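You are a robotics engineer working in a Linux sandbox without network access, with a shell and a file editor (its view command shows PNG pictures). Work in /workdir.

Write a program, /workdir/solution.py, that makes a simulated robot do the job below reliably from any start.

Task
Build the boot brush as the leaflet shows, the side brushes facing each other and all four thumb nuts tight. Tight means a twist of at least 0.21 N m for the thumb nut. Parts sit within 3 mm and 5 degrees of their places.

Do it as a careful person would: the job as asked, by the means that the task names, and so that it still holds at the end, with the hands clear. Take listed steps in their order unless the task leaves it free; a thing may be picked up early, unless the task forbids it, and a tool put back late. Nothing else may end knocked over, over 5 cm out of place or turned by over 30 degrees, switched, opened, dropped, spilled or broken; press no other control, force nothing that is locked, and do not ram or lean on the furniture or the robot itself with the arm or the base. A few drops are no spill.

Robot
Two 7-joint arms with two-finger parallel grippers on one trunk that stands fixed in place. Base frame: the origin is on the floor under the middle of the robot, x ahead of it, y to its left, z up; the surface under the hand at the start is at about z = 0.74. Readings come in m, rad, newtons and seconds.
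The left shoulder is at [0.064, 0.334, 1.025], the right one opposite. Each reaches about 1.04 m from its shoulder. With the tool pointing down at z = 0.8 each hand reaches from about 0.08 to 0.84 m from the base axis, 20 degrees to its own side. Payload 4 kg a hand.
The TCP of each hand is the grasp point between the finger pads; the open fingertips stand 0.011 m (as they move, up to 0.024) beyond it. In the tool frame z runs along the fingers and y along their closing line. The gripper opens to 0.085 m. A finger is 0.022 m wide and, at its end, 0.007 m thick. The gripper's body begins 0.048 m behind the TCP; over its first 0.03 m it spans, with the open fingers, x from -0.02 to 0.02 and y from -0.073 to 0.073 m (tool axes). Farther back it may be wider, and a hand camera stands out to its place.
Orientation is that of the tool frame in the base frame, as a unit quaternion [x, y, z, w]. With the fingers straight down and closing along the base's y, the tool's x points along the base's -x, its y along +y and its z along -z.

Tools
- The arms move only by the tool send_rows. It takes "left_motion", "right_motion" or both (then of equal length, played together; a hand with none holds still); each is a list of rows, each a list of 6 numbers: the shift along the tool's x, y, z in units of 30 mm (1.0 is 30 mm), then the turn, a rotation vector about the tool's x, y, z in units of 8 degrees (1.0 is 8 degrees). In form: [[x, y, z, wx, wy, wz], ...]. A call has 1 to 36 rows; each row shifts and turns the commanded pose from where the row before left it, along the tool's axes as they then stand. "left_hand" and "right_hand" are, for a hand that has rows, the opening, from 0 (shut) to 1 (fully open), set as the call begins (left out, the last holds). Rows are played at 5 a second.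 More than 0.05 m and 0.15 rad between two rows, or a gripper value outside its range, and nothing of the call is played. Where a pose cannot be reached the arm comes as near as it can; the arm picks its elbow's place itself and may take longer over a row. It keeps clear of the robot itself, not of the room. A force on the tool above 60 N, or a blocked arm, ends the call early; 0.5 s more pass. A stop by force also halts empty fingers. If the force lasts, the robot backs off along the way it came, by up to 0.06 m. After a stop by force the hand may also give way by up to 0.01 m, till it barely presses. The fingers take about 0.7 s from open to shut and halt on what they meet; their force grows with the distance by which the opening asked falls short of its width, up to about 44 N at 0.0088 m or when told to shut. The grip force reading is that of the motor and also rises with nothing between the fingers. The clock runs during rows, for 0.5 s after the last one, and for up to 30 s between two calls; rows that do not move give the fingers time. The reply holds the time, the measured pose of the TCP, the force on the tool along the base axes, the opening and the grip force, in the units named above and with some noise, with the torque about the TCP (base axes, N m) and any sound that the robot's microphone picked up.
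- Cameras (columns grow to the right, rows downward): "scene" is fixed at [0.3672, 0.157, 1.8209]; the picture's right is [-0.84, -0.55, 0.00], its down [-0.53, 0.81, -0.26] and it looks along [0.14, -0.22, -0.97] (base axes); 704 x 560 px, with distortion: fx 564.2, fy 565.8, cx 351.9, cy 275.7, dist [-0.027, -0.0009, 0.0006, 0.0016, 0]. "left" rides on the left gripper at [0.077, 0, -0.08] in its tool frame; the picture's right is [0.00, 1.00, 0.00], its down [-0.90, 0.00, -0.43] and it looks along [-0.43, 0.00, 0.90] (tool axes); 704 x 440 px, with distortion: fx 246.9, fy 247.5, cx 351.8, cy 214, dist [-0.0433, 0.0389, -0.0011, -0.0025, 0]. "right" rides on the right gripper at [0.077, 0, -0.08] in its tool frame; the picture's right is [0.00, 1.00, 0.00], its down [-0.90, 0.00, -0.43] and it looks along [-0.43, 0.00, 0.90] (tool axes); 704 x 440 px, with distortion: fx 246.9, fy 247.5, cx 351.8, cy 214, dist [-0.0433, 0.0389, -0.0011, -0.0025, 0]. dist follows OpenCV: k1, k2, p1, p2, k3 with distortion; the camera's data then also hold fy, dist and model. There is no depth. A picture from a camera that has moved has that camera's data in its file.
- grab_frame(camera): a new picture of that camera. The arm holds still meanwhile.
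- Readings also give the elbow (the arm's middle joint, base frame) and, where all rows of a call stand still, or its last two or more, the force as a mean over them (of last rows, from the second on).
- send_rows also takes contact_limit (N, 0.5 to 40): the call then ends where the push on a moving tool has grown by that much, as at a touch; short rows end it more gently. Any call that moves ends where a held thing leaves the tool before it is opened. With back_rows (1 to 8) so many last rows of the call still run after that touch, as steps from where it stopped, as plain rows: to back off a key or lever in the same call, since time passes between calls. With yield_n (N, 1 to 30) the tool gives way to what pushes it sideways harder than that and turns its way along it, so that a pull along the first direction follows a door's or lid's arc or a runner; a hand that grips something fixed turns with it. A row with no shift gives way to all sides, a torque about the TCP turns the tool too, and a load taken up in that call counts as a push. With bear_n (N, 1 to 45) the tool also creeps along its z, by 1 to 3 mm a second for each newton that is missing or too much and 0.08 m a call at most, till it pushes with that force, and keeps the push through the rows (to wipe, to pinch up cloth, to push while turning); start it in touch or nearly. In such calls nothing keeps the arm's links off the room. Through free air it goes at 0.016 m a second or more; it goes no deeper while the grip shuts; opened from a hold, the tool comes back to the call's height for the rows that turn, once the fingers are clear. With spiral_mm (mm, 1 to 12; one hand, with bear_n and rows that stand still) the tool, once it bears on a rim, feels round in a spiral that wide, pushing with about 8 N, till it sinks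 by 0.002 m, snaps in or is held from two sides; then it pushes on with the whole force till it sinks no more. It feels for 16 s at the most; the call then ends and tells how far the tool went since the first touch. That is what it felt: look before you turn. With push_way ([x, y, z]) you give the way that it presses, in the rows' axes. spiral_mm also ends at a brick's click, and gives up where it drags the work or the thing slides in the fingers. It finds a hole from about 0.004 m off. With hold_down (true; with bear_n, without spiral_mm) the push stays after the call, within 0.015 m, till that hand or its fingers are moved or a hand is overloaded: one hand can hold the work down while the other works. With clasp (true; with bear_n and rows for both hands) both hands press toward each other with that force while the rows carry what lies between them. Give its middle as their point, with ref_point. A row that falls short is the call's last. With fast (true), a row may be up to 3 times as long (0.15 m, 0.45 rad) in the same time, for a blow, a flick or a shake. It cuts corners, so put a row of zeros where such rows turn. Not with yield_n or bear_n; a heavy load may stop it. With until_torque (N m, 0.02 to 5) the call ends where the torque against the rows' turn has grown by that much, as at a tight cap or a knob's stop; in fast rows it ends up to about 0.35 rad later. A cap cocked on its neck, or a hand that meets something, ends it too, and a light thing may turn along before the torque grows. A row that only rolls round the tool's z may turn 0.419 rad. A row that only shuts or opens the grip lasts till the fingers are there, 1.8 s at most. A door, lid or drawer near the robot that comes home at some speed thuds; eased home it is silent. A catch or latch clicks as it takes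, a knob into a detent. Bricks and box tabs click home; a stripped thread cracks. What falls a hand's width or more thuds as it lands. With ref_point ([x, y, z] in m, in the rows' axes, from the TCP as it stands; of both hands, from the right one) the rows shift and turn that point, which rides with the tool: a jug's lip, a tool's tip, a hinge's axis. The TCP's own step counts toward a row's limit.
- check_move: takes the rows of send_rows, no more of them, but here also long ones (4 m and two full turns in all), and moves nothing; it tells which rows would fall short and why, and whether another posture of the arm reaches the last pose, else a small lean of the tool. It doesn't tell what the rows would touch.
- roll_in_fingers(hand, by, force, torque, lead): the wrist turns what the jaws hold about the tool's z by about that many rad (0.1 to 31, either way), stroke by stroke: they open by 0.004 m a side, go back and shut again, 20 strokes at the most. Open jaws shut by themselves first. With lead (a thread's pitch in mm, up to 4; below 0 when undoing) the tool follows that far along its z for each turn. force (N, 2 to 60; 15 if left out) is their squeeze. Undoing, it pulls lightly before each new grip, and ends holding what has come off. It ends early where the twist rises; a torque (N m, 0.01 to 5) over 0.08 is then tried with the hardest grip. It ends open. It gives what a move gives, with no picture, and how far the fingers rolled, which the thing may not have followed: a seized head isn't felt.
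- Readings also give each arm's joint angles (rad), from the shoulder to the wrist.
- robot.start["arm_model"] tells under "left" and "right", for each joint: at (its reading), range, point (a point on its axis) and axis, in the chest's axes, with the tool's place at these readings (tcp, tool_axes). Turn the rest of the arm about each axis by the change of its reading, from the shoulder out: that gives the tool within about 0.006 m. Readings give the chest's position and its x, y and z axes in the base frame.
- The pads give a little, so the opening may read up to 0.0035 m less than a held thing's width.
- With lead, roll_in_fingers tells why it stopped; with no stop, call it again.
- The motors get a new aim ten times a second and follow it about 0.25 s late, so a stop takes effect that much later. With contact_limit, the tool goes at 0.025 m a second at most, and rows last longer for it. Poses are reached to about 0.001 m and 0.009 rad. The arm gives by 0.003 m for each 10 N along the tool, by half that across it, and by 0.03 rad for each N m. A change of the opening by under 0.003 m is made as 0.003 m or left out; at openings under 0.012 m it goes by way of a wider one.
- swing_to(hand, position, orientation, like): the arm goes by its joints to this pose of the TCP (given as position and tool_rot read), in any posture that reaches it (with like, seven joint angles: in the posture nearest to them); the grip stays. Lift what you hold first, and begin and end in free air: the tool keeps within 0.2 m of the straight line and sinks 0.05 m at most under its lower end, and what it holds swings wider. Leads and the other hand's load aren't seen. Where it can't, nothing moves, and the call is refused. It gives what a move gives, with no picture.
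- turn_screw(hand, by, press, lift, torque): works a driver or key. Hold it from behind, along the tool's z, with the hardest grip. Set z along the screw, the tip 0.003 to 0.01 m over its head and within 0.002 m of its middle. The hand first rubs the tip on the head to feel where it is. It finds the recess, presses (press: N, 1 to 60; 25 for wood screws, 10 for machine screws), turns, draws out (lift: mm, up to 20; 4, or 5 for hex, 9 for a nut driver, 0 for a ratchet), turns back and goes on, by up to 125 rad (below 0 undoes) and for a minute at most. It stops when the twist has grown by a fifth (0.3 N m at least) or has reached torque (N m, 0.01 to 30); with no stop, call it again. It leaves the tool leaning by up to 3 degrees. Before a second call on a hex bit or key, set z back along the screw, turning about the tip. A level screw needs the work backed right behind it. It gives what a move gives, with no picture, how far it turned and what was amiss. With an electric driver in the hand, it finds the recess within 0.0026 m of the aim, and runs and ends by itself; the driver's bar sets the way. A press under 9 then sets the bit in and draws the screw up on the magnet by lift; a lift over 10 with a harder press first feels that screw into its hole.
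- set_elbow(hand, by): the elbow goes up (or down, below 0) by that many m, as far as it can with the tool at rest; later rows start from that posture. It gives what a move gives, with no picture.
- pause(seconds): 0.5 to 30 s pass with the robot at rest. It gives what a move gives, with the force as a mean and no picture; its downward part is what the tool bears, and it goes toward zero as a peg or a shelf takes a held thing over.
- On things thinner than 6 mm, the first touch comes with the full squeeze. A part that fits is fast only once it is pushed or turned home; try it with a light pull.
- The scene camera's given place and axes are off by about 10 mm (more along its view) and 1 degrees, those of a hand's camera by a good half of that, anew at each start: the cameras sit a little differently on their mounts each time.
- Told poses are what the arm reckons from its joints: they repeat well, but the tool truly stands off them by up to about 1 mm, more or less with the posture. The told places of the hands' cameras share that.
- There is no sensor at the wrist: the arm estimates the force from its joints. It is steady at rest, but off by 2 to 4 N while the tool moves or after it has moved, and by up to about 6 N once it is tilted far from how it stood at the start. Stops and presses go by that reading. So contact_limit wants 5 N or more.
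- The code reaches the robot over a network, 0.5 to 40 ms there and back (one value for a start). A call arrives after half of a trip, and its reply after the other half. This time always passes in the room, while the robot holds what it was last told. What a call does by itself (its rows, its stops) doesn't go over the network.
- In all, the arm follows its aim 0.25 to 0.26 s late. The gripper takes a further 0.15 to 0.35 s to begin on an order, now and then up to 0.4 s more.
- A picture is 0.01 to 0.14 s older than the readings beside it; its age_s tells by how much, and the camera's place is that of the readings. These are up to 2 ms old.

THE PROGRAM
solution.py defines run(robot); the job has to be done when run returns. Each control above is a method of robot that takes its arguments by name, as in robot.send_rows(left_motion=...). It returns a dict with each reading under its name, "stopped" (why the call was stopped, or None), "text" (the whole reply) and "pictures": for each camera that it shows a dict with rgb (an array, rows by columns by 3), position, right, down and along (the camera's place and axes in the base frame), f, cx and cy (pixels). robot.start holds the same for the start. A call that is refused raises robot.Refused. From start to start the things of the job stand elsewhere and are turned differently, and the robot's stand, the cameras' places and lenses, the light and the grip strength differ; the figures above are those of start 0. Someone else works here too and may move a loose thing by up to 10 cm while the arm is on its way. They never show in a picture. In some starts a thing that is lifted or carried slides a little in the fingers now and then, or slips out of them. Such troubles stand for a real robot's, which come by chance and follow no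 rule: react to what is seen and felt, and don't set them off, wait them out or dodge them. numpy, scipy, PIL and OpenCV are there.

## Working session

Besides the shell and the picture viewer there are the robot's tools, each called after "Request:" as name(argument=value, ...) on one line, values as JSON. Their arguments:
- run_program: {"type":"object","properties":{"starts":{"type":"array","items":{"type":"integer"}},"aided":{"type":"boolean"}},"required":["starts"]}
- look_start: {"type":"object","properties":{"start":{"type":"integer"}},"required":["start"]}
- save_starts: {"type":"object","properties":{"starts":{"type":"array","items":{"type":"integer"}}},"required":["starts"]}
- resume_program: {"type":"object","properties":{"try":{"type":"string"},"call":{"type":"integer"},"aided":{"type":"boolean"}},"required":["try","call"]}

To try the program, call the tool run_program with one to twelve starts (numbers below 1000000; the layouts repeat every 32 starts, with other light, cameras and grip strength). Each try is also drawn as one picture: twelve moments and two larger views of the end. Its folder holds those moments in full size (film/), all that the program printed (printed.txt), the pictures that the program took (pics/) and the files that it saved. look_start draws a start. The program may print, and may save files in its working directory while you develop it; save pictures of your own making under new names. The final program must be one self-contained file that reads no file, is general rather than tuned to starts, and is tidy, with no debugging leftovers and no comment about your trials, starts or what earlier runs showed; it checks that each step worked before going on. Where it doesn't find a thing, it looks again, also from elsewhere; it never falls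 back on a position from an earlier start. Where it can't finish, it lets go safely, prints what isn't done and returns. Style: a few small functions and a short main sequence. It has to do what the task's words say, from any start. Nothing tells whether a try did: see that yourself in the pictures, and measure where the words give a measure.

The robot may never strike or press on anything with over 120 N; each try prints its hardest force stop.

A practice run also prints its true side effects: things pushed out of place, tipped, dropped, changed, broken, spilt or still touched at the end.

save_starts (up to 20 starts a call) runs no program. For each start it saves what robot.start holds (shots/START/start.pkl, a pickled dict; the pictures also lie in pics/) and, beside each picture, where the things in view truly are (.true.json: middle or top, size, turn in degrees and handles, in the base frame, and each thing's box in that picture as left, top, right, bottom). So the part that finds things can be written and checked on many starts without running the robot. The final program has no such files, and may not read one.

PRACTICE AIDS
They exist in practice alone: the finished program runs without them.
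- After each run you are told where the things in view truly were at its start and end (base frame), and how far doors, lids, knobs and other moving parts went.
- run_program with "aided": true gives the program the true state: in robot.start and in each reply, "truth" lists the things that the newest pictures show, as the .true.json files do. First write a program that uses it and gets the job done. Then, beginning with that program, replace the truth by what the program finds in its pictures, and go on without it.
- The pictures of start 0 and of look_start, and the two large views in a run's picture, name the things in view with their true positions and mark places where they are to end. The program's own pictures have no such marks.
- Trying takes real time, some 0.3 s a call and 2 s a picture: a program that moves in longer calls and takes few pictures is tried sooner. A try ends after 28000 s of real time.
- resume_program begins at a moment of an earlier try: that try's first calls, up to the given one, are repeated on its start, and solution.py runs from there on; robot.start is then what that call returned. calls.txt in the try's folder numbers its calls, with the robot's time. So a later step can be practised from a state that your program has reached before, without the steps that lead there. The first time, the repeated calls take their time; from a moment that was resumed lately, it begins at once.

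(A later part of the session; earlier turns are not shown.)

```bash
cd /workdir; cat dev/src/30_vision.py
```

```text
# ---------------------------------------------------------------- vision

CAMERA = pose((0.077, 0, -0.08), (0, -25.5 * DEG, 0)) @ spin(np.pi / 2)
ON_TABLE = np.array([10 * MM, 10 * MM, 0, 0, 0, 10 * DEG])
STEPS = np.diag([6 * MM] * 3 + [8 * DEG] * 3)


def agreement_table():
    """How well each seen colour (column) speaks for a shape's colour (row)."""
    table = np.full((HOLE + 1, HOLE + 1), -1.0)
    np.fill_diagonal(table, 1)
    for drawn, seen, value in [(BLACK, WOOD, 0.5), (BLACK, WHITE, 0), (BLACK, BLUE, -0.4), (BLACK, RUST, 0),
                               (RUST, WOOD, 0.2), (RUST, BLACK, 0.5), (RUST, BLUE, -0.4), (RUST, WHITE, 0),
                               (WOOD, WHITE, 0.2), (WOOD, RUST, 0), (WOOD, BLACK, -0.3), (WOOD, BRASS, -0.3),
                               (GREEN, BLACK, 0.3), (GREEN, WHITE, 0), (BRASS, BLACK, 0), (BRASS, WOOD, 0.6), (BRASS, WHITE, 0.4), (BRASS, GREEN, 0),
                               (BRASS, RUST, 0), (WHITE, WOOD, -0.3), (STEEL, WHITE, 1), (STEEL, BLUE, -0.2)]:
        table[drawn, seen] = value
    table[HOLE] = 0.5
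    table[HOLE, [BLUE, GREEN]] = 0
    table[:, UNSEEN] = table[UNSEEN] = 0
    return table


AGREEMENT = agreement_table()


def colours_of(rgb):
    """Names each pixel's colour. The blue table is the reference for light and colour cast; beyond it, all is UNSEEN."""
    logs = np.log(cv2.GaussianBlur(rgb.astype(np.float32), (0, 0), 0.7) + 8)
    red, green, blue = logs.transpose(2, 0, 1)
    tones = np.dstack([red - blue, green - (red + blue) / 2, logs.mean(2)])
    lit = tones[tones[..., 2] > np.percentile(tones[..., 2], 45)]
    table = np.median(lit[lit[:, 0] < np.percentile(lit[:, 0], 4) + 0.1], axis=0)
    warm, greenish, light = (tones - table).transpose(2, 0, 1)
    rules = [((light < -1.35) & (warm < 1), BLACK),
             ((warm > 0.4) & (greenish > 0.06 + 0.08 * warm) & (warm + light / 4 > 0.4), BRASS),
             ((warm < 0.5) & (greenish > 0.05) & (light < 0), GREEN),
             (warm < 0.15, BLUE), ((light < -0.95) & (warm < 0.9), BLACK),
             (warm + 2 * np.maximum(greenish, 0) < 0.48, WHITE), (warm < 1, WOOD)]
    colours = np.select(*zip(*rules), RUST).astype(np.uint8)
    return colours * outline_of(cv2.erode(np.isin(colours, (BLUE, GREEN)).astype(np.uint8), np.ones((9, 9))), 9)


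def outline_of(mask, pen=1):
    """The mask's convex hull, filled."""
    hull = np.zeros(mask.shape, np.uint8)
    if mask.any():
        cv2.fillConvexPoly(hull, cv2.convexHull(cv2.findNonZero(mask.astype(np.uint8))), 1)
    return cv2.dilate(hull, np.ones((pen, pen)))


class View:
    """A hand camera's picture, with the tool's pose as it was taken."""

    def __init__(self, hand, picture):
        self.hand, self.rgb = hand, picture["rgb"].astype(np.float32)
        self.focal = np.array([picture["f"], picture["fy"]])
        self.centre = np.array([picture["cx"], picture["cy"]])
        self.lens = np.array(picture["dist"], float)
        axes = Rotation.from_matrix(np.c_[picture["right"], picture["down"], picture["along"]])
        self.tool = pose(hand.pose[:3, 3], axes.as_rotvec()) @ pose(turn=-turn_of(CAMERA))
        self.colours = colours_of(picture["rgb"])
        self.fingers = fingers(hand.width)

    @property
    def camera(self):
        return self.tool @ self.hand.mount

    @property
    def load(self):
        return carried(self.tool, [self.hand.load] if self.hand.load else [])

    def distort(self, flat):
        k1, k2, p1, p2, k3 = self.lens
        x, y = flat.T
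        r = np.minimum(x * x + y * y, 2.5)
        gain = 1 + r * (k1 + r * (k2 + r * k3))
        return np.c_[x * gain + 2 * p1 * x * y + p2 * (r + 2 * x * x), y * gain + 2 * p2 * x * y + p1 * (r + 2 * y * y)]

    def pixels(self, local):
        """The pixels of points that are given in the camera's frame."""
        flat = np.clip(local[:, :2] / np.maximum(local[:, 2:], 5 * MM), -8, 8)
        return self.distort(flat) * self.focal + self.centre

    def project(self, points):
        return self.pixels(apply(inv(self.camera), points))

    def on_level(self, pixels, z):
        """Where the rays of these pixels meet the height z."""
        seen = (np.asarray(pixels, float) - self.centre) / self.focal
        flat = seen.copy()
        for _ in range(15):
            flat += 0.7 * (seen - self.distort(flat))
        rays = np.c_[flat, np.ones(len(flat))] @ self.camera[:3, :3].T
        eye = self.camera[:3, 3]
        return eye + rays * ((z - eye[2]) / np.minimum(rays[:, 2:], -0.05))

    def draw(self, solids, frame):
        """The solids' colours as the camera would see them, and the window of the picture that they lie in."""
        local = apply(inv(self.camera) @ frame, np.concatenate([solid.corners for solid in solids]))
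        pixels, ranges = self.pixels(local), norm(local, axis=1)
        limits = self.colours.shape[::-1]
        low = np.clip(pixels.min(0) - 6, 0, np.subtract(limits, 1)).astype(int)
        high = np.clip(pixels.max(0) + 7, low + 1, limits).astype(int)
        drawing = np.zeros((high - low)[::-1], np.uint8)
        ends = np.cumsum([len(solid.corners) for solid in solids])
        spans = [(slice(end - len(solid.corners), end), solid.colour) for end, solid in zip(ends, solids)]
        for span, colour in sorted(spans, key=lambda item: -ranges[item[0]].max()):
            cv2.fillConvexPoly(drawing, cv2.convexHull(((pixels[span] - low) * 16).astype(np.int32)), colour, shift=4)
        return drawing, (slice(low[1], high[1]), slice(low[0], high[0]))

    def without(self, things=(), margin=2):
        """The picture's colours, with the fingers and these things made UNSEEN."""
        cover = np.zeros_like(self.colours)
        for solids, frame in [(self.fingers, self.tool)] + [(thing.kind.solids, thing.pose) for thing in things]:
            drawing, window = self.draw(solids, frame)
            cover[window] |= drawing
        return np.where(cv2.dilate(cover, np.ones((2 * margin + 1,) * 2, np.uint8)) > 0, UNSEEN, self.colours)


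def match_colours(view, colours, kind, frame, steps, pivot, rounds=4):
    """Moves the shape, by ever smaller multiples of the steps, to where its colours agree best with the picture."""
    def score(trial):
        drawing, window = view.draw(kind.solids, trial)
        return AGREEMENT[drawing, colours[window]].sum() * norm(apply(trial, kind.middle) - view.camera[:3, 3]) ** 1.5

    best, offset = score(frame), np.zeros(6)
    for scale in 0.5 ** np.arange(rounds):
        for _ in range(6):
            before = best
            for step, sign in product(steps, (scale, -scale)):
                value = score(nudged(frame, offset + sign * step, pivot))
                if value > best:
                    best, offset = value, offset + sign * step
            if best == before:
                break
    return nudged(frame, offset, pivot), best


def likeness(view, colours, kind, frame):
    """The shape's agreement with the picture (up to 1), the share of it that is seen, and the share of ground round it."""
    drawing, window = view.draw(kind.solids, frame)
    seen = colours[window]
    inside = (drawing > 0) & (seen != UNSEEN)
    near, far = (cv2.dilate(drawing, np.ones((size, size), np.uint8)) > 0 for size in (5, 11))
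    ring = seen[far & ~near & (seen != UNSEEN)]
    whole = cv2.contourArea(cv2.convexHull(view.project(apply(frame, kind.corners)).astype(np.float32)))
    return (AGREEMENT[drawing, seen].sum() / max(inside.sum(), 1), inside.sum() / max(whole, 1),
            np.isin(ring, (BLUE, GREEN)).sum() / max(len(ring), 1))


def edges_in_sight(view, kind, frame, others):
    """The samples of the shape's edges that show in the picture, their pixels and their outward directions there."""
    eye = apply(inv(frame), view.camera[:3, 3])
    edges = kind.edges
    facing = [((eye - edges[:, :3]) * edges[:, k:k + 3]).sum(1) > 0 for k in (6, 9)]
    shows = (facing[0] != facing[1]) | (facing[0] & (edges[:, 13] > 0))
    edges = edges[np.where(edges[:, 12] == HOLE, facing[1], shows)]
    for solids, place in [(kind.solids, frame), (view.fingers, view.tool)] + [(o.kind.solids, o.pose) for o in others]:
        into = inv(place) @ frame
        for solid in solids:
            if solid.colour != HOLE and len(edges):
                edges = edges[~solid.hides(apply(into, edges[:, :3]), apply(into, eye))]
    pixels = view.project(apply(frame, edges[:, :3]))
    along = unit(view.project(apply(frame, edges[:, :3] + 0.2 * MM * edges[:, 3:6])) - pixels)
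    inside = ((pixels > 8) & (pixels < np.subtract(view.colours.shape[::-1], 9))).all(1)
    return edges[inside], pixels[inside], (along[:, ::-1] * (1, -1))[inside]


def seek_edges(view, pixels, normals, reach):
    """How far off, along its normal, the picture's edge lies from each pixel, and how clear that edge is."""
    offsets = np.arange(-reach - 2, reach + 2.01, 0.25)
    profile = 0
    for aside in (-0.8, 0, 0.8):
        spots = (pixels + aside * normals[:, ::-1] * (1, -1))[:, None] + offsets[:, None] * normals[:, None]
        profile = profile + cv2.remap(view.rgb, spots.astype(np.float32), None, cv2.INTER_CUBIC) / 3
    slope, offsets = norm(profile[:, 4:] - profile[:, :-4], axis=2), offsets[2:-2]
    peaks = (slope >= np.roll(slope, 1, 1)) & (slope >= np.roll(slope, -1, 1)) & (abs(offsets) <= reach)
    merit = np.where(peaks, np.sqrt(slope) * np.exp(-0.7 * (offsets / reach) ** 2), 0)
    best = merit.argmax(1)
    strength = np.where(merit.max(1) > 0, slope[np.arange(len(best)), best], 0)
    weights = np.maximum(slope - 0.7 * strength[:, None], 0) * (abs(offsets - offsets[best, None]) <= 1.25)
    return weights @ offsets / np.maximum(weights.sum(1), 1e-9), np.clip((strength - 3) / 12, 0, 1)


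def edge_pairs(view, kind, frame, others, reach):
    """Points on the shape's edges, the pixels where they are found, the normals there, and weights."""
    edges, pixels, normals = edges_in_sight(view, kind, frame, others)
    offsets, weights = seek_edges(view, pixels, normals, reach) if len(edges) else (np.zeros(0), np.zeros(0))
    return edges[:, :3], pixels + offsets[:, None] * normals, normals, weights


def solve(misses, weights, guess, spread, tolerance):
    """Robust least squares over the pixel misses; the spread says how far each unknown may be from zero."""
    free = np.flatnonzero(spread)
    for _ in range(4):
        miss = misses(guess)
        slopes = np.array([(misses(guess + 1e-5 * np.eye(len(guess))[k]) - miss) / 1e-5 for k in free])
        trust = weights / (1 + (miss / tolerance) ** 2) ** 2
        prior = 1 / spread[free] ** 2
        guess = guess.copy()
        guess[free] -= np.linalg.solve((slopes * trust) @ slopes.T + np.diag(prior),
                                       (slopes * trust) @ miss + prior * guess[free])
    return guess


def fit_edges(view, kind, frame, spread, pivot=None, others=(), reaches=(4, 2.5, 1.5)):
    """Fits the shape's edges to the picture. Gives its pose and the share of its edges that are found in place."""
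    pivot = pose(frame[:3, 3]) if pivot is None else pivot
    step, to_camera = np.zeros(6), inv(view.camera)
    for reach in reaches:
        points, found, normals, weights = edge_pairs(view, kind, nudged(frame, step, pivot), others, reach)
        if len(points) < 8:
            return frame, 0.0

        def misses(trial):
            return ((view.pixels(apply(to_camera @ nudged(frame, trial, pivot), points)) - found) * normals).sum(1)

        step = solve(misses, weights, step, spread, 0.6 * reach)
    return nudged(frame, step, pivot), np.mean((abs(misses(step)) < 0.8) & (weights > 0.2))


def best_shift(view, kind, frame, shifts, others=()):
    """The shape's pose after that one of the shifts which lays most of its edges on the picture's, best on the ground's."""
    edges, _, normals = edges_in_sight(view, kind, frame, others)
    ground = np.isin(view.colours, (BLUE, GREEN)).astype(np.float32)

    def cover(shift):
        local = apply(inv(view.camera) @ pose(shift) @ frame, edges[:, :3])
        pixels = view.pixels(local)
        offsets, clarity = seek_edges(view, pixels, normals, 1.5)
        sides = cv2.remap(ground, np.float32([pixels - 3 * normals, pixels + 3 * normals]), None, cv2.INTER_LINEAR)
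        return ((clarity * np.exp(-offsets ** 2) + 0.5 * abs(sides[0] - sides[1]) - 0.5) / local[:, 2]).sum()

    return pose(max(shifts, key=cover)) @ frame if len(edges) else frame


def bar_slide(view, frame):
    """How far the mud bar, seen edge on, lies along itself from this pose: where the bright strip on its edge ends."""
    end = np.sign(apply(inv(frame), view.camera[:3, 3])[0]) * 68 * MM
    shifts = np.sign(end) * np.arange(-13, 12, 0.2) * MM
    spots = [view.project(apply(frame, [(end + shift, y * MM, 54 * MM) for shift in shifts])) for y in (-0.6, -0.3, 0, 0.3, 0.6)]
    strip = np.median(cv2.remap(view.rgb, np.float32(spots), None, cv2.INTER_LINEAR), axis=0)
    change = norm(strip[4:] - strip[:-4], axis=1)
    return shifts[3 + np.argmax(change > 0.4 * change.max())]


def table_steps(kind):
    return STEPS[[0, 1, 5] if kind.period else [0, 1]]


def blobs(view, colours, kind, z):
    """The middles, at height z, of the patches that may be of this kind: by its own colour first, then by like ones."""
    metres = (view.camera[2, 3] - z) / view.focal[0]
    gap = np.ones((1 + 2 * int(3 * MM / metres),) * 2, np.uint8)
    found = []
    for least in (1, 0.4):
        mask = cv2.morphologyEx((AGREEMENT[kind.colour, colours] >= least).astype(np.uint8), cv2.MORPH_CLOSE, gap)
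        for outline in cv2.findContours(cv2.morphologyEx(mask, cv2.MORPH_OPEN, gap), cv2.RETR_EXTERNAL, cv2.CHAIN_APPROX_SIMPLE)[0]:
            moments = cv2.moments(view.on_level(outline[:, 0], z)[:, None, :2].astype(np.float32))
            if 0.2 < moments["m00"] / np.prod(kind.size[:2]) < 12:
                middle = np.array([moments["m10"], moments["m01"]]) / moments["m00"]
                if all(norm(middle - other) > 8 * MM for other in found):
                    found.append(middle)
    return found


def match_any(view, colours, kind, frames):
    """The best match of the shape's colours, starting from each of these poses on the table."""
    def matched(frame, rounds):
        return match_colours(view, colours, kind, frame, table_steps(kind), pose(apply(frame, kind.middle)), rounds)

    best = sorted((matched(frame, 1) for frame in frames), key=lambda trial: -trial[1])[:2]
    return max((matched(frame, 4) for frame, _ in best), key=lambda trial: trial[1])[0]


def all_headings(kind):
    return np.arange(0, kind.period or 0.1, 20 * DEG)


@dataclass
class Sighting:
    pose: np.ndarray
    edges: float    # the share of its edges that are found in place
    colour: float
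    seen: float
    ground: float

    @property
    def sure(self):
        return min(self.edges, self.seen) > 0.5 and self.colour > 0.3 and self.edges + self.colour + self.ground > 2.05


def sight(view, kind, middle, headings, others):
    """The best fit of a thing that rests on the table near this place."""
    colours, sightings = view.without(others), []
    for roll in kind.rolls:
        frame = match_any(view, colours, kind, [kind.resting(middle, angle, roll) for angle in headings])
        frame, edges = fit_edges(view, kind, frame, ON_TABLE * (1, 1, 1, 1, 1, kind.period > 0), others=others)
        sightings.append(Sighting(frame, edges, *likeness(view, colours, kind, frame)))
    return max(sightings, key=lambda sighting: sighting.edges + sighting.colour)


def carried(frame, things):
    """The things, whose poses are given in this frame, in the robot's frame."""
    return [Thing(thing.kind, frame @ thing.pose) for thing in things]


def fit_base(view, colours, middle, lift, fitted):
    """The best fit of the base plate near this place and this far over the table. Its pins and posts tell which way it lies."""
    rough = match_any(view, colours, BASE, [raised(BASE.resting(middle, angle, 0), lift) for angle in all_headings(BASE)])
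    pivot = pose(apply(rough, BASE.middle))
    loose = np.array([10 * MM, 10 * MM, 6 * MM, 0.7 * DEG, 0.7 * DEG, 5 * DEG])
    fits = []
    for angle, steps in product(np.arange(4) * np.pi / 2, (STEPS[[0, 1, 5]], STEPS[[0, 1, 2, 5]])):
        frame = match_colours(view, colours, BASE, pivot @ spin(angle) @ inv(pivot) @ rough, steps, pivot)[0]
        fits.append(fit_edges(view, BASE, frame, loose, others=carried(frame, fitted), reaches=(6, 4, 2.5, 1.5)))
    return max(fits, key=lambda fit: fit[1])


def find_base(view, fitted=()):
    """The base plate's pose in one picture, or None. To a camera that is not calibrated it may seem too high or too low."""
    colours = view.without(view.load, margin=12)
    best, most = None, 0.65
    for lift in np.array([0, 12, -12, 24, -24]) * MM:
        for middle in blobs(view, colours, BASE, TABLE + PLATE * MM + lift):
            frame, edges = fit_base(view, colours, middle, lift, fitted)
            if edges > most:
                best, most = frame, edges
        if most > 0.75:
            break
    return best


def fit_mount(views, bases):
    """The camera's true place on the hand, the base's pose and the miss in pixels, from a first fit in each view."""
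    base = levelled(bases[0], TABLE)
    spread = np.r_[[8 * MM] * 3, [0.7 * DEG] * 3, 30 * MM, 30 * MM, 0, 0, 0, 5 * DEG]
    step, told = np.zeros(12), views[0].hand.mount

    def misses(trial):
        mount, frame = told @ pose(trial[:3], trial[3:6]), base @ pose(trial[6:9], trial[9:])
        return np.concatenate([((view.pixels(apply(inv(view.tool @ mount) @ frame, points)) - found) * normals).sum(1)
                               for view, (points, found, normals, _) in zip(views, pairs)])

    pairs = [edge_pairs(view, BASE, frame, (), 1.5) for view, frame in zip(views, bases)]
    for tolerance in (30, 5, 1.5, 1):
        step = solve(misses, np.concatenate([pair[3] for pair in pairs]), step, spread, tolerance)
    return told @ pose(step[:3], step[3:6]), base @ pose(step[6:9], step[9:]), np.median(abs(misses(step)))
```

```bash
cd /workdir; cat dev/src/40_arm.py dev/src/50_plan.py
```

```text
# ---------------------------------------------------------------- arms

UPPER_ARM, FOREARM, WRIST_TO_TCP = 0.4208, 0.3144, 0.3095
REACH = 0.727
FULL_OPENING = 0.085
CARRY_LEVEL = TABLE + 116 * MM
PICK_GAP, PLACE_GAP = 8 * MM, 4 * MM
STILL = [0.0] * 6


def lean_of(tool):
    """The rotation vector that leans a tool from straight down to how it stands."""
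    axis = np.cross((0, 0, -1), tool[:3, 2])
    return unit(axis) * np.arccos(np.clip(-tool[2, 2], -1, 1))


def yaw_of(tool):
    return heading(pose(turn=-lean_of(tool)) @ tool @ DOWN)


def tool_at(position, yaw, lean=(0, 0, 0)):
    return pose(position, lean) @ spin(yaw) @ DOWN


class Hand:
    """One arm with its gripper and its camera."""

    def __init__(self, robot, side):
        self.robot, self.side, self.reading = robot, side, robot.start
        self.sign = 1 if side == "left" else -1
        point = robot.start["arm_model"][side]["point"]
        self.shoulder = np.add(robot.start["chest position"], (*point[0][:2], point[1][2]))
        self.mount = CAMERA
        self.load = None                                # the part that it holds, with its pose in the tool's frame
        self.lost = None                                # the part that it let slip, where it was held last
        self.skyline = np.full(GRID, CARRY_LEVEL)       # the heights at which it passes over everything

    def read(self, name):
        return np.array(self.reading[f"{self.side}_{name}"])

    @property
    def pose(self):
        return pose(self.read("position"), Rotation.from_quat(self.read("tool_rot")).as_rotvec())

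    @property
    def width(self):
        return float(self.read("width"))

    def posture(self, tools):
        """For tool poses, with the elbow up: the wrist's distance from the shoulder, its bend and its roll."""
        along, across = tools[..., :3, 2], tools[..., :3, 0]
        wrist = tools[..., :3, 3] - WRIST_TO_TCP * along - self.shoulder
        distance, outward = norm(wrist, axis=-1, keepdims=True), unit(wrist)
        upward = unit((0, 0, 1) - outward * outward[..., 2:])
        cosine = np.clip((distance ** 2 + FOREARM ** 2 - UPPER_ARM ** 2) / (2 * distance * FOREARM), -1, 1)
        forearm = outward * cosine - upward * np.sqrt(1 - cosine ** 2)
        roll = np.arctan2((forearm * np.cross(along, across)).sum(-1), (forearm * across).sum(-1))
        return distance[..., 0], np.arccos(np.clip((forearm * along).sum(-1), -1, 1)), -self.sign * roll

    def reaches(self, tools):
        """Which of these tool poses the arm takes with room left in its joints."""
        distance, bend, roll = self.posture(tools)
        ahead = tools[..., 0, 3] - WRIST_TO_TCP * tools[..., 0, 2]
        return ((0.32 < distance) & (distance < REACH) & (ahead > 0.27) & (0.4 < bend) & (bend < 1.85)
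                & (-2.4 < roll) & (roll < 2.9) & (self.sign * tools[..., 1, 3] > -0.3))

    def strain(self, tools):
        """A small cost for tool poses near the ends of the arm's reach and of the wrist's roll."""
        distance, _, roll = self.posture(tools)
        return 8 * np.maximum(distance - 0.69, 0) + 0.02 * (roll - 0.3) ** 2

    def within_reach(self, tool):
        """The tool pose, drawn in toward the shoulder on its level if it is too far."""
        wrist = tool[:3, 3] - WRIST_TO_TCP * tool[:3, 2] - self.shoulder
        excess = norm(wrist[:2]) - np.sqrt(max(REACH ** 2 - wrist[2] ** 2, 0.01))
        return pose((*(-max(excess, 0) * unit(wrist[:2])), 0)) @ tool

    def rolled(self, tool, roll):
        """The tool pose, turned about its own z to this angle of the last joint."""
        return tool @ spin(self.sign * (roll - self.posture(tool)[2]))

    def send(self, rows, width=None, **options):
        """Plays the rows and tells why they were stopped, if they were."""
        if width is not None:
            options[f"{self.side}_hand"] = float(np.clip(width / FULL_OPENING, 0, 1))
        for first in range(0, len(rows), 36):
            self.reading = self.robot.send_rows(**{f"{self.side}_motion": rows[first:first + 36]}, **options)
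            if self.reading["stopped"]:
                break
        stopped = self.reading["stopped"]
        if self.load and stopped:
            self.reading = self.robot.pause(seconds=0.8)
        if self.load and self.width < 2 * MM:
            self.lost, self.load = carried(self.pose, [self.load])[0], None
            raise Setback(f"the {self.lost.kind.name} slipped out of the fingers")
        return stopped

    def rows(self, waypoints, stride=40 * MM):
        """Rows that lead in straight lines from where the tool is through the waypoints."""
        rows, here = [], self.pose
        for target in waypoints:
            shift, turn = target[:3, 3] - here[:3, 3], turn_of(inv(here) @ target)
            count = int(max(1, np.ceil(norm(shift) / stride), np.ceil(norm(turn) / 0.14)))
            for _ in range(count):
                local = here[:3, :3].T @ shift / count
                rows.append([*map(float, local / (30 * MM)), *map(float, turn / count / (8 * DEG))])
                here = here @ pose(local, turn / count)
        return rows

    def move(self, *waypoints, stride=40 * MM, width=None, **options):
        return self.send(self.rows(waypoints, stride) + [STILL], width, **options)

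    def grip(self, width):
        self.send([STILL] * 5, width)

    def aloft(self, tool):
        """The tool pose, raised till the hand and its load pass over everything, and kept within reach."""
        points = hand_points(0)
        if self.load:
            points = np.r_[points, apply(self.load.pose, self.load.kind.corners)]
        points = apply(tool, points)
        return self.within_reach(raised(tool, max((self.skyline[cells(points)] - points[:, 2]).max(), 0)))

    def route(self, target):
        """Waypoints to the target: up, across with the wrist rolling the way that it can, and down."""
        ends = [self.aloft(self.pose), self.aloft(target)]
        wrists = [tool[:3, 3] - WRIST_TO_TCP * tool[:3, 2] for tool in ends]
        bearings = [np.arctan2(*(wrist - self.shoulder)[1::-1]) for wrist in wrists]
        expected = bearings[1] - bearings[0] - self.sign * (self.posture(ends[1])[2] - self.read("joint angles")[6])
        turn = expected + wrap(yaw_of(ends[1]) - yaw_of(ends[0]) - expected)
        leans = [lean_of(tool) for tool in ends]
        count = int(1 + max(norm(ends[1][:3, 3] - ends[0][:3, 3]) / (36 * MM), (abs(turn) + norm(leans[1] - leans[0])) / 0.135))
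        across = []
        for share in np.arange(1, count) / count:
            tool = tool_at((0, 0, 0), yaw_of(ends[0]) + share * turn, leans[0] + share * (leans[1] - leans[0]))
            tool[:3, 3] = wrists[0] + share * (wrists[1] - wrists[0]) + WRIST_TO_TCP * tool[:3, 2]
            tool[2, 3] = ends[0][2, 3] + share * (ends[1][2, 3] - ends[0][2, 3])
            across.append(self.aloft(tool))
        return [ends[0], *across, ends[1], target]

    def travel(self, target, width=None):
        """Goes to the target through free air."""
        for _ in range(2):
            beside = is_near(raised(self.pose, target[2, 3] - self.pose[2, 3]), target, 8 * MM, 5 * DEG)
            stopped = self.move(*([target] if beside else self.route(target)), stride=(25 if self.load else 40) * MM, width=width)
            if stopped:
                raise Setback(f"the {self.side} arm was stopped on its way: {stopped}")
            if is_near(self.pose, target, 4 * MM, 2 * DEG):
                return
        raise Setback(f"the {self.side} arm fell short of its goal")

    def rise(self):
        self.move(self.aloft(raised(self.pose, 20 * MM)))

    def park(self):
        """Goes aside, and into the posture with the elbow up that all plans reckon with."""
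        berth = self.rolled(tool_at((0.48, self.sign * 0.53, 1.05), 0), 0.3)
        if not is_near(self.pose, berth, 30 * MM, np.pi):
            self.move(*self.route(berth))
        joints = self.read("joint angles")
        if joints[1] < 0.1 or abs(joints[2]) > 1.5 or not is_near(self.pose, berth, 30 * MM, np.pi):
            self.reading = self.robot.swing_to(hand=self.side, position=berth[:3, 3].tolist(),
                                               orientation=Rotation.from_matrix(berth[:3, :3]).as_quat().tolist(),
                                               like=[self.sign * 0.45, 0.45, 0, 1.4, 0, 1.3, 0.3])

    def release(self):
        self.load = None
        self.grip(self.width + 2 * PLACE_GAP)

    def look(self):
        return View(self, self.robot.grab_frame(camera=self.side)["pictures"][self.side])


# ---------------------------------------------------------------- planning

CELL = 2 * MM
GRID = (700, 900)
GRID_CORNER = np.array([0, -0.9])
LEANS = np.array([-55, -45, -35, -25, -15, 0, 15, 25, 35, 45, 55]) * DEG
SLEWS = np.array([0, -8, 8, -16, 16]) * DEG
LIFT = 50 * MM


def cells(points):
    index = np.clip(((points[..., :2] - GRID_CORNER) / CELL).astype(np.int32), 0, np.subtract(GRID, 1))
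    return index[..., 0], index[..., 1]


def heights_of(things):
    """A map of how high these things stand."""
    heights = np.full(GRID, TABLE, np.float32)
    shapes = [apply(thing.pose, solid.corners) for thing in things for solid in thing.kind.solids]
    for corners in sorted(shapes, key=lambda corners: corners[:, 2].max()):
        cv2.fillConvexPoly(heights, cv2.convexHull(np.stack(cells(corners)[::-1], 1).astype(np.int32)), corners[:, 2].max())
    return heights


def widened(heights, margin):
    size = 1 + 2 * round(margin / CELL)
    return cv2.dilate(heights, cv2.getStructuringElement(cv2.MORPH_ELLIPSE, (size, size)))


def opened(mask, margin):
    """The mask without what is narrower than twice the margin."""
    return widened(1 - widened((~mask).astype(np.uint8), margin), margin) > 0


class Room:
    """The room that a hand has among the obstacles, which are given as a map of heights."""

    def __init__(self, heights):
        self.maps = [widened(heights, margin * MM) for margin in (2, 6, 12)]

    def tightness(self, tools, points):
        """For each tool pose: 0 with ample room, more the closer the points come to something, infinite if they touch."""
        placed = np.einsum("nij,mj->nmi", tools[:, :3, :3], points, optimize=True) + tools[:, None, :3, 3]
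        index = cells(placed)
        touch, close, near = ((placed[..., 2] < heights[index] + 1.5 * MM).any(1) for heights in self.maps)
        return np.where(touch, np.inf, 0.5 * close + 0.15 * near)


@lru_cache
def grips_of(kind):
    """The tool's poses, in a part's frame, in which the hand may hold it, and what each costs."""
    own = widened(heights_of([Thing(kind, pose((0.5, 0, TABLE)))]), 0)
    grips, costs = [], []
    for offset, lean, flip in product(kind.grip_offsets, LEANS, (0, np.pi)):
        height = kind.tip_height * MM + 7 * MM * np.cos(lean) + 11 * MM * abs(np.sin(lean))
        grip = tool_at((offset * MM, np.mean(kind.sides) * MM, height), flip, (0, lean, 0))
        grip = grip @ pose((0, 0, 7 * MM - fingertip(kind.width)))
        points = apply(pose((0.5, 0, TABLE)) @ grip, hand_points(kind.width + 2 * PICK_GAP))
        if (points[:, 2] > own[cells(points)] + MM).all():
            grips.append(grip)
            costs.append(lean ** 2 + 0.3 * abs(lean) + 0.01 * abs(offset))
    return np.array(grips), np.array(costs)


def alike(kind, frame):
    """The poses that cannot be told from this one."""
    return np.array([frame @ spin(angle) for angle in np.arange(0, 2 * np.pi - 0.01, kind.period or 15 * DEG)])


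def best_tools(hand, tools, opening, room, rise, extra=0):
    """From each row of tool poses: the one that suits this hand best, and what it costs."""
    fine = hand.reaches(tools) & hand.reaches(raised(tools, rise))
    turning = 3 - (tools[..., :3, :3] * hand.pose[:3, :3]).sum((-1, -2))
    costs = np.where(fine, hand.strain(tools) + extra + 0.02 * turning, np.inf)
    if fine.any():
        costs[fine] += room.tightness(tools[fine], hand_points(opening))
    return tools[np.arange(len(tools)), costs.argmin(1)], costs.min(1)


def takings(hand, part, room):
    """For each grip: the tool's pose as it takes the part, and the cost. The closing fingers may turn the part a little."""
    kind, grips = part.kind, grips_of(part.kind)[0]
    slews = SLEWS if kind.period else SLEWS[:1]
    tips = [pose(apply(grip, (0, 0, fingertip(kind.width) - 7 * MM))) for grip in grips]
    slewed = np.array([[tip @ spin(slew) @ inv(tip) @ grip for slew in slews] for tip, grip in zip(tips, grips)])
    frames = alike(kind, part.pose)
    tools = (frames[None, :, None] @ slewed[:, None]).reshape(len(grips), -1, 4, 4)
    return best_tools(hand, tools, kind.width + 2 * PICK_GAP, room, LIFT, np.tile(6 * abs(slews), len(frames)))


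@dataclass
class Plan:
    hand: Hand
    part: Thing
    grip: np.ndarray    # the tool in the part's frame
    pick: np.ndarray    # the tool as it takes the part
    goal: np.ndarray    # the part as it is put down
    seating: bool       # whether that is on its seat or on the table
    cost: float


def plan_transfer(hand, part, goal, room, seating):
    """The best way for this hand to take the part and put it at the goal; its cost is infinite if there is none."""
    kind = part.kind
    grips, costs = grips_of(kind)
    picks, taking = takings(hand, part, room)
    places, placing = best_tools(hand, alike(kind, goal)[None] @ grips[:, None], kind.width + 2 * PLACE_GAP, room,
                                 (kind.entry + 11) * MM if seating else LIFT)
    costs = costs + taking + placing + np.where((seating and kind is NUT) & (grips[:, 2, 2] > -0.999), np.inf, 0)
    best = costs.argmin()
    return Plan(hand, part, grips[best], picks[best], places[best] @ inv(grips[best]), seating, costs[best])


def cheapest(plans):
    return min((plan for plan in plans if plan.cost < np.inf), key=lambda plan: plan.cost, default=None)
```

```bash
cd /workdir; cat dev/src/60_bench.py dev/src/70_job.py
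```

```text
# ---------------------------------------------------------------- the bench

LOOKOUTS = [(0.5, 0.3, 0), (0.7, 0.3, 25), (0.45, 0.05, 0), (0.62, 0.05, 25), (0.42, 0.55, 0), (0.65, 0.55, 25)]
TALL = TABLE + 0.28


class Bench:
    """The two hands, and what is known of the things on the table."""

    def __init__(self, robot):
        self.hands = [Hand(robot, "left"), Hand(robot, "right")]
        self.base = None
        self.fitted = []                        # the parts on the base, with their poses in its frame
        self.loose = []
        self.table = np.zeros(GRID, bool)
        self.foreign = np.zeros(GRID, bool)     # where something stands that is no part of the job

    def things(self, but=None):
        return [self.base] + carried(self.base.pose, self.fitted) + [thing for thing in self.loose if thing is not but]

    def heights(self, but=None):
        return np.where(self.foreign, np.float32(TALL), heights_of(self.things(but)))

    def parts(self, kind):
        return [thing for thing in self.loose if thing.kind.name == kind.name]

    def missing(self):
        """The kinds of which not all are accounted for, the most striking first."""
        known = [thing.kind.name for thing in self.fitted + self.loose + [hand.load for hand in self.hands] if thing]
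        holder = BLOCK if any(hand.load and hand.load.kind is BAR for hand in self.hands) or len(self.fitted) > 3 else RACK
        return [kind for kind in (SIDE, SOLE, holder, NUT, SPACER) if known.count(kind.name) < kind.count]

    def call(self, hand):
        """Makes room for this hand."""
        self.hands[hand is self.hands[0]].park()

    def views_from(self, lookouts):
        for hand in self.hands:
            self.call(hand)
            for x, y, lean in lookouts:
                hand.travel(tool_at((x, hand.sign * y, 1.03), np.pi, (0, -lean * DEG, 0)), FULL_OPENING)
                yield hand.look()

    def survey(self):
        """Finds the base, calibrates both cameras on it and then finds everything else."""
        views = []
        self.hands[0].park()
        for lookouts in (LOOKOUTS[:2], LOOKOUTS[2:4], LOOKOUTS[4:]):
            views += self.views_from(lookouts)
            if any(map(self.place_base, views)):
                break
        else:
            raise Setback("the base is nowhere to be seen")
        for hand in self.hands[::-1]:
            views += self.calibrate(hand)
        for kind, view in product(self.missing(), views):
            self.discover(view, kind)
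        self.map_table(views)

    def place_base(self, view):
        frame = find_base(view, self.fitted)
        if frame is not None:
            self.base = Thing(BASE, levelled(frame, TABLE))
        return frame is not None

    def calibrate(self, hand):
        """Finds where the camera truly sits on the hand, from pictures of the base with the wrist rolled round."""
        self.call(hand)
        above = hand.within_reach(tool_at((*self.base.middle[:2], TABLE + 0.17), 0))
        aside = hand.within_reach(pose((-0.03, hand.sign * 0.12, 0.03)) @ above)
        views = []
        for tool, roll in [(aside, 2.5), (above, 2.5), (above, 1), (above, -0.5), (above, -2), (aside, -2)]:
            hand.travel(hand.rolled(tool, roll))
            views.append(hand.look())
        found = [(view, frame) for view, frame in zip(views, map(find_base, views)) if frame is not None]
        mount, frame, miss = fit_mount(*zip(*found)) if len(found) > 3 else (None, None, np.inf)
        if miss > 0.5:
            raise Setback(f"the {hand.side} camera could not be calibrated")
        hand.mount, self.base.pose = mount, frame
        return views

    def map_table(self, views):
        """Marks the bare table. What hides it from all sides and is no part of the job counts as tall."""
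        places = np.c_[np.indices(GRID).reshape(2, -1).T * CELL + GRID_CORNER, np.full(np.prod(GRID), TABLE)]
        bare = opened(np.any([cv2.remap(view.without(), view.project(places).reshape(*GRID, 2).astype(np.float32), None,
                                        cv2.INTER_NEAREST) == BLUE for view in views], axis=0), 10 * MM)
        known = widened(heights_of(self.things()), 15 * MM) > TABLE + MM
        self.table = ~opened(~bare, 40 * MM)
        self.foreign = opened((outline_of(bare) > 0) & ~bare & ~known, 25 * MM)
        for hand in self.hands:
            hand.skyline = widened(np.where(self.foreign, TALL, CARRY_LEVEL), 40 * MM)

    def discover(self, view, kind):
        """Adds the things of this kind that the picture shows and that are not known yet."""
        for _ in range(kind.count):
            others = self.things() + view.load
            middles = blobs(view, view.without(others), kind, TABLE + kind.middle[2]) if kind in self.missing() else []
            sightings = (sight(view, kind, middle, all_headings(kind), others) for middle in middles
                         if norm(middle - view.camera[:2, 3]) < 0.4)
            found = next((sighting for sighting in sightings if sighting.sure), None)
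            if not found:
                return
            self.loose.append(Thing(kind, found.pose))

    def observe(self, view):
        """Brings the loose things up to date with a picture."""
        for thing in list(self.loose):
            others = self.things(but=thing) + view.load
            colour, seen, ground = likeness(view, view.without(others), thing.kind, thing.pose)
            if seen > 0.5 and norm(thing.middle[:2] - view.camera[:2, 3]) < 0.3:
                sighting = sight(view, thing.kind, thing.middle, [heading(thing.pose)], others)
                if sighting.sure:
                    thing.pose = sighting.pose
                elif colour < 0.35:
                    self.loose.remove(thing)
        for kind in self.missing():
            self.discover(view, kind)

    def search(self):
        """Looks from one place after another till everything is accounted for."""
        for lookouts in (LOOKOUTS[:2], LOOKOUTS[2:4], LOOKOUTS[4:]):
            views = self.views_from(lookouts)
            while self.missing() and (view := next(views, None)):
                self.observe(view)

    def free_places(self, part):
        """Poses on the table where the part has room all round, those near both shoulders first."""
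        free = self.table & (self.heights(but=part) < TABLE + MM)
        room = cv2.distanceTransform(free.astype(np.uint8), cv2.DIST_L2, 5) * CELL - norm(part.kind.size[:2]) / 2
        places = np.array(list(product(np.arange(0.36, 0.8, 0.02), np.arange(-0.6, 0.61, 0.02))))
        room = room[cells(places)]
        costs = norm(places - (0.4, 0), axis=1) - 4 * np.minimum(room, 40 * MM)
        return [places[k] for k in np.argsort(costs) if room[k] > 10 * MM]


# ---------------------------------------------------------------- the job

IN_HAND = np.array([1.5 * MM, 0.5 * MM, 1.5 * MM, 0.3 * DEG, 0.3 * DEG, 0.5 * DEG])
BASE_ROUGH = np.array([2.5 * MM, 2.5 * MM, 1 * MM, 0.1 * DEG, 0.1 * DEG, 0.7 * DEG])
BASE_FINE = np.array([1 * MM, 1 * MM, 0.7 * MM, 0.1 * DEG, 0.1 * DEG, 0.3 * DEG])
TWIST = 0.35
PITCH = 1.25
PIN_OPENING = 24 * MM
OVERSHOOT = 10 * MM


def seats_in_reach(hands, base):
    """Whether a hand that points straight down gets to every seat that needs it so."""
    for kind, seat in SEATS:
        grips, costs = grips_of(kind)
        tools = alike(kind, pose((4 * MM, 0, 0)) @ base @ seat)[None] @ grips[costs == 0][:, None]
        if kind in (SOLE, BAR, NUT) and not any((hand.reaches(tools) & hand.reaches(raised(tools, (kind.entry + 11) * MM))).any()
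                                                for hand in hands):
            return False
    return True


def shift_for_base(bench):
    """A small shift that brings all seats within reach, over table that is as free as can be."""
    taken = widened(heights_of(bench.loose), 6 * MM) > TABLE + MM
    plate = apply(bench.base.pose, BASE.solids[0].corners)

    def cost(shift):
        swept = np.zeros(GRID, np.uint8)
        swept[cells(np.r_[plate, plate + shift + OVERSHOOT * unit(shift)])] = 1
        return norm(shift) + MM * (taken & (outline_of(swept) > 0)).sum()

    shifts = np.array(list(product(np.arange(-0.15, 0, 0.005), np.arange(-0.1, 0.101, 0.01), [0])))
    for shift in sorted(shifts, key=cost):
        if seats_in_reach(bench.hands, pose(shift) @ bench.base.pose):
            return shift + OVERSHOOT * unit(shift)
    raise Setback("the base cannot be brought within reach")


def pin_grip(bench, shift):
    """A hand and its pose round a pin that leads the base's middle along the shift, with the fingers closing that way."""
    base, room = bench.base, Room(bench.heights())
    pins = apply(base.pose, [(x * MM, y * MM, (PLATE + 3) * MM + fingertip(6 * MM)) for x, y in PINS])
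    leads = unit((pins - base.middle)[:, :2]) @ unit(shift[:2])
    tools = np.array([tool_at(pin, np.arctan2(shift[1], shift[0]) + turn) for pin in pins for turn in (np.pi / 2, -np.pi / 2)])
    costs = room.tightness(tools, hand_points(PIN_OPENING)) - 3 * np.repeat(leads, 2)
    costs = np.array([np.where(hand.reaches(tools) & hand.reaches(pose(shift) @ tools), costs + hand.strain(tools), np.inf)
                      for hand in bench.hands])
    if costs.min() == np.inf:
        raise Setback("no pin of the base is within reach")
    side, best = np.unravel_index(costs.argmin(), costs.shape)
    return bench.hands[side], tools[best]


def draw_base_near(bench):
    """Slides the base nearer by one of its pins."""
    shift = shift_for_base(bench)
    hand, tool = pin_grip(bench, shift)
    bench.call(hand)
    hand.travel(hand.aloft(tool), PIN_OPENING)
    before = bench.base.pose
    if not bench.place_base(hand.look()) or not is_near(before, bench.base.pose, 5 * MM, 3 * DEG):
        raise Setback("the base is not where it was")
    if hand.move(tool, contact_limit=10):
        raise Setback("the fingers did not get down round the base's pin")
    hand.grip(0)
    hand.move(pose(shift) @ tool, stride=4 * MM)
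    hand.grip(PIN_OPENING)
    hand.rise()
    if not bench.place_base(hand.look()):
        raise Setback("the base is not to be seen after its move")


def plan_by_table(bench, part, goal):
    """A plan that puts the part down at a place from where a hand can take it to the goal."""
    room = Room(bench.heights(but=part))
    plans = []
    for middle, angle in product(bench.free_places(part)[:60], all_headings(part.kind)[::2]):
        moved = Thing(part.kind, part.kind.resting(middle, angle, 0))
        first = cheapest(plan_transfer(hand, part, moved.pose, room, False) for hand in bench.hands)
        second = first and cheapest(plan_transfer(hand, moved, goal, room, True) for hand in bench.hands)
        if second:
            plans.append(replace(first, cost=first.cost + second.cost))
        if len(plans) > 5:
            break
    return cheapest(plans)


def choose_plan(bench, kind, seat):
    """The best plan that takes a part of this kind to the seat, or else to a handier place on the table."""
    goal, parts = bench.base.pose @ seat, bench.parts(kind)
    rooms = [Room(bench.heights(but=part)) for part in parts]
    plan = cheapest(plan_transfer(hand, part, goal, room, True) for part, room in zip(parts, rooms) for hand in bench.hands)
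    for part in parts if kind is not BAR else []:
        plan = plan or plan_by_table(bench, part, goal)
    if not plan:
        raise Setback(f"no {kind.name} is within reach" if parts else f"no {kind.name} is to be seen")
    return plan


def approach(bench, plan):
    """Brings the open hand over the part till a picture shows it right below. Gives the plan for that place."""
    hand, part = plan.hand, plan.part
    bench.call(hand)
    hover, opening = hand.aloft(plan.pick), FULL_OPENING
    for _ in range(5):
        hand.travel(hover, opening)
        bench.observe(hand.look())
        if part not in bench.loose:
            raise Setback(f"the {part.kind.name} is not where it was")
        plan = plan_transfer(hand, part, plan.goal, Room(bench.heights(but=part)), plan.seating)
        if plan.cost == np.inf:
            raise Setback(f"the {part.kind.name} cannot be taken as planned")
        hover = raised(plan.pick, LIFT)
        if is_near(hand.pose, hover, 7 * MM, 20 * DEG) and opening < FULL_OPENING:
            return plan
        opening = part.kind.width + 2 * PICK_GAP
        hand.grip(opening)
    raise Setback(f"the {part.kind.name} does not keep still")


def take(bench, plan):
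    hand, kind = plan.hand, plan.part.kind
    hand.move(raised(plan.pick, LIFT))
    bench.loose.remove(plan.part)
    if hand.move(plan.pick, contact_limit=10):
        raise Setback(f"the fingers met something on their way round the {kind.name}")
    hand.grip(0)
    if abs(hand.width - kind.width) > 2 * MM:
        hand.grip(kind.width + 2 * PICK_GAP)
        raise Setback(f"the fingers missed the {kind.name}")
    if kind is RACK:
        bench.loose.append(Thing(BLOCK, plan.part.pose))
    hand.load = Thing(BAR if kind is RACK else kind, inv(plan.grip))


def check_load(view):
    """Finds how the part truly sits in the fingers; it may have slid along their faces."""
    load, frame = view.hand.load, view.load[0].pose
    if load.kind is BAR:
        frame = frame @ pose((bar_slide(view, frame), 0, 0))
    else:
        slides = [view.tool[:3, :3] @ (x * MM, 0, z * MM) for x, z in product(np.arange(-9, 9.1, 0.6), repeat=2)]
        frame, edges = fit_edges(view, load.kind, best_shift(view, load.kind, frame, slides), IN_HAND, view.tool, reaches=(2, 1.5))
        if 0 < edges < 0.4:
            raise Setback(f"the {load.kind.name} does not sit in the fingers as it should")
    load.pose = inv(view.tool) @ frame


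def refit_base(bench, view, base, seat, spread, reaches):
    """The base's pose as this picture shows it, near the seat above all."""
    others = carried(base, bench.fitted) + bench.loose + view.load
    base, edges = fit_edges(view, BASE, base, spread, pose((base @ seat)[:3, 3]), others, reaches)
    if edges < 0.4:
        raise Setback("the base is not where it was")
    return base


def aim(bench, hand, base, seat, spread, reaches):
    """Fits the held part and the base to one picture. Gives the base's pose as this hand sees it from here."""
    view = hand.look()
    check_load(view)
    return refit_base(bench, view, base, seat, spread, reaches)


def press_down(hand, target):
    """Lowers the held part till it bears on something. Gives how far it stays above the target."""
    hand.move(raised(target, -10 * MM), stride=3 * MM, contact_limit=8 if hand.load.kind is NUT else 16)
    return hand.pose[2, 3] - target[2, 3]


def press_home(hand, target):
    """Lowers the held part onto its pins, posts or slots, and feels for them if it lands on top. Tells whether it went home."""
    home = (5.5 if hand.load.kind is SOLE else 10) * MM
    hand.move(raised(target, (hand.load.kind.entry + 8) * MM))
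    if press_down(hand, target) < home:
        return True
    hand.send([STILL] * 5, bear_n=12, spiral_mm=4, push_way=(-hand.pose[2, :3]).tolist())
    return press_down(hand, raised(hand.pose, target[2, 3] - hand.pose[2, 3])) < home


def tighten(hand, grip):
    """Takes the nut anew, round its middle, and turns it down its post till it is tight. The grip is that at its seat."""
    hand.move(raised(grip, 7 * MM))
    for _ in range(4):
        hand.reading = hand.robot.roll_in_fingers(hand=hand.side, by=31, torque=TWIST, lead=PITCH)
        if hand.reading["stopped"]:
            break


def check_seat(bench, view, base, part):
    """Whether the picture shows the part on its seat."""
    base = refit_base(bench, view, base, part.pose, BASE_ROUGH, (3, 1.5))
    return True


def insert(bench, plan, seat):
    hand, base, kind = plan.hand, bench.base.pose, plan.hand.load.kind
    seat = min(alike(kind, seat), key=lambda frame: norm(turn_of(inv(base @ frame) @ plan.goal)))
    hand.travel(hand.aloft(raised(base @ seat @ plan.grip, (kind.entry + 30) * MM)))
    base = aim(bench, hand, base, seat, BASE_ROUGH, (5, 3, 1.5))
    bench.base.pose = levelled(base, TABLE)
    for _ in range(3):
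        hand.travel(raised(base @ seat @ inv(hand.load.pose), (kind.entry + 11) * MM))
        base = aim(bench, hand, base, seat, BASE_FINE, (2.5, 1.5))
        if press_home(hand, base @ seat @ inv(hand.load.pose)):
            break
    else:
        raise Setback(f"the {kind.name} does not go home")
    hand.release()
    if kind is NUT:
        tighten(hand, base @ seat @ plan.grip)
    hand.rise()
    part = Thing(kind, seat)
    if not check_seat(bench, hand.look(), base, part):
        raise Setback(f"the {kind.name} is not on its seat")
    bench.fitted.append(part)


def put_down(bench, hand, goal):
    """Stands the held part on the table."""
    kind, target = hand.load.kind, goal @ inv(hand.load.pose)
    hand.travel(raised(target, 25 * MM))
    hand.move(raised(target, -8 * MM), stride=3 * MM, contact_limit=7)
    hand.release()
    bench.loose.append(Thing(kind, goal))
    hand.rise()


def recover(bench):
    """Frees the hands after a setback and looks for whatever is no longer accounted for."""
    for hand in bench.hands:
        if hand.lost:
            lost, hand.lost = hand.lost, None
            find_fallen(bench, hand, lost)
        if hand.pose[2, 3] < 1:
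            hand.rise()
            if not hand.load:
                hand.grip(FULL_OPENING)
                bench.observe(hand.look())
    bench.search()


def fit_part(bench, kind, seat):
    """Gets one part onto its seat, by way of the table where need be, and tries again after a setback."""
    plan = None
    for _ in range(8):
        try:
            if not seats_in_reach(bench.hands, bench.base.pose) and not bench.fitted:
                draw_base_near(bench)
                continue
            if not (plan and plan.hand.load):
                plan = approach(bench, choose_plan(bench, kind, seat))
                take(bench, plan)
            if plan.seating:
                return insert(bench, plan, seat)
            put_down(bench, plan.hand, plan.goal)
        except Setback as setback:
            print(f"Setback: {setback}.")
            recover(bench)
    raise Setback(f"a {kind.name} could not be fitted")


def run(robot):
    bench = Bench(robot)
    try:
        bench.survey()
        bench.search()
        for kind, seat in SEATS:
            fit_part(bench, kind, seat)
        print("The boot brush is built.")
    except Setback as setback:
        print(f"Not done: {setback}.")
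    for hand in bench.hands:
        hand.park()
```

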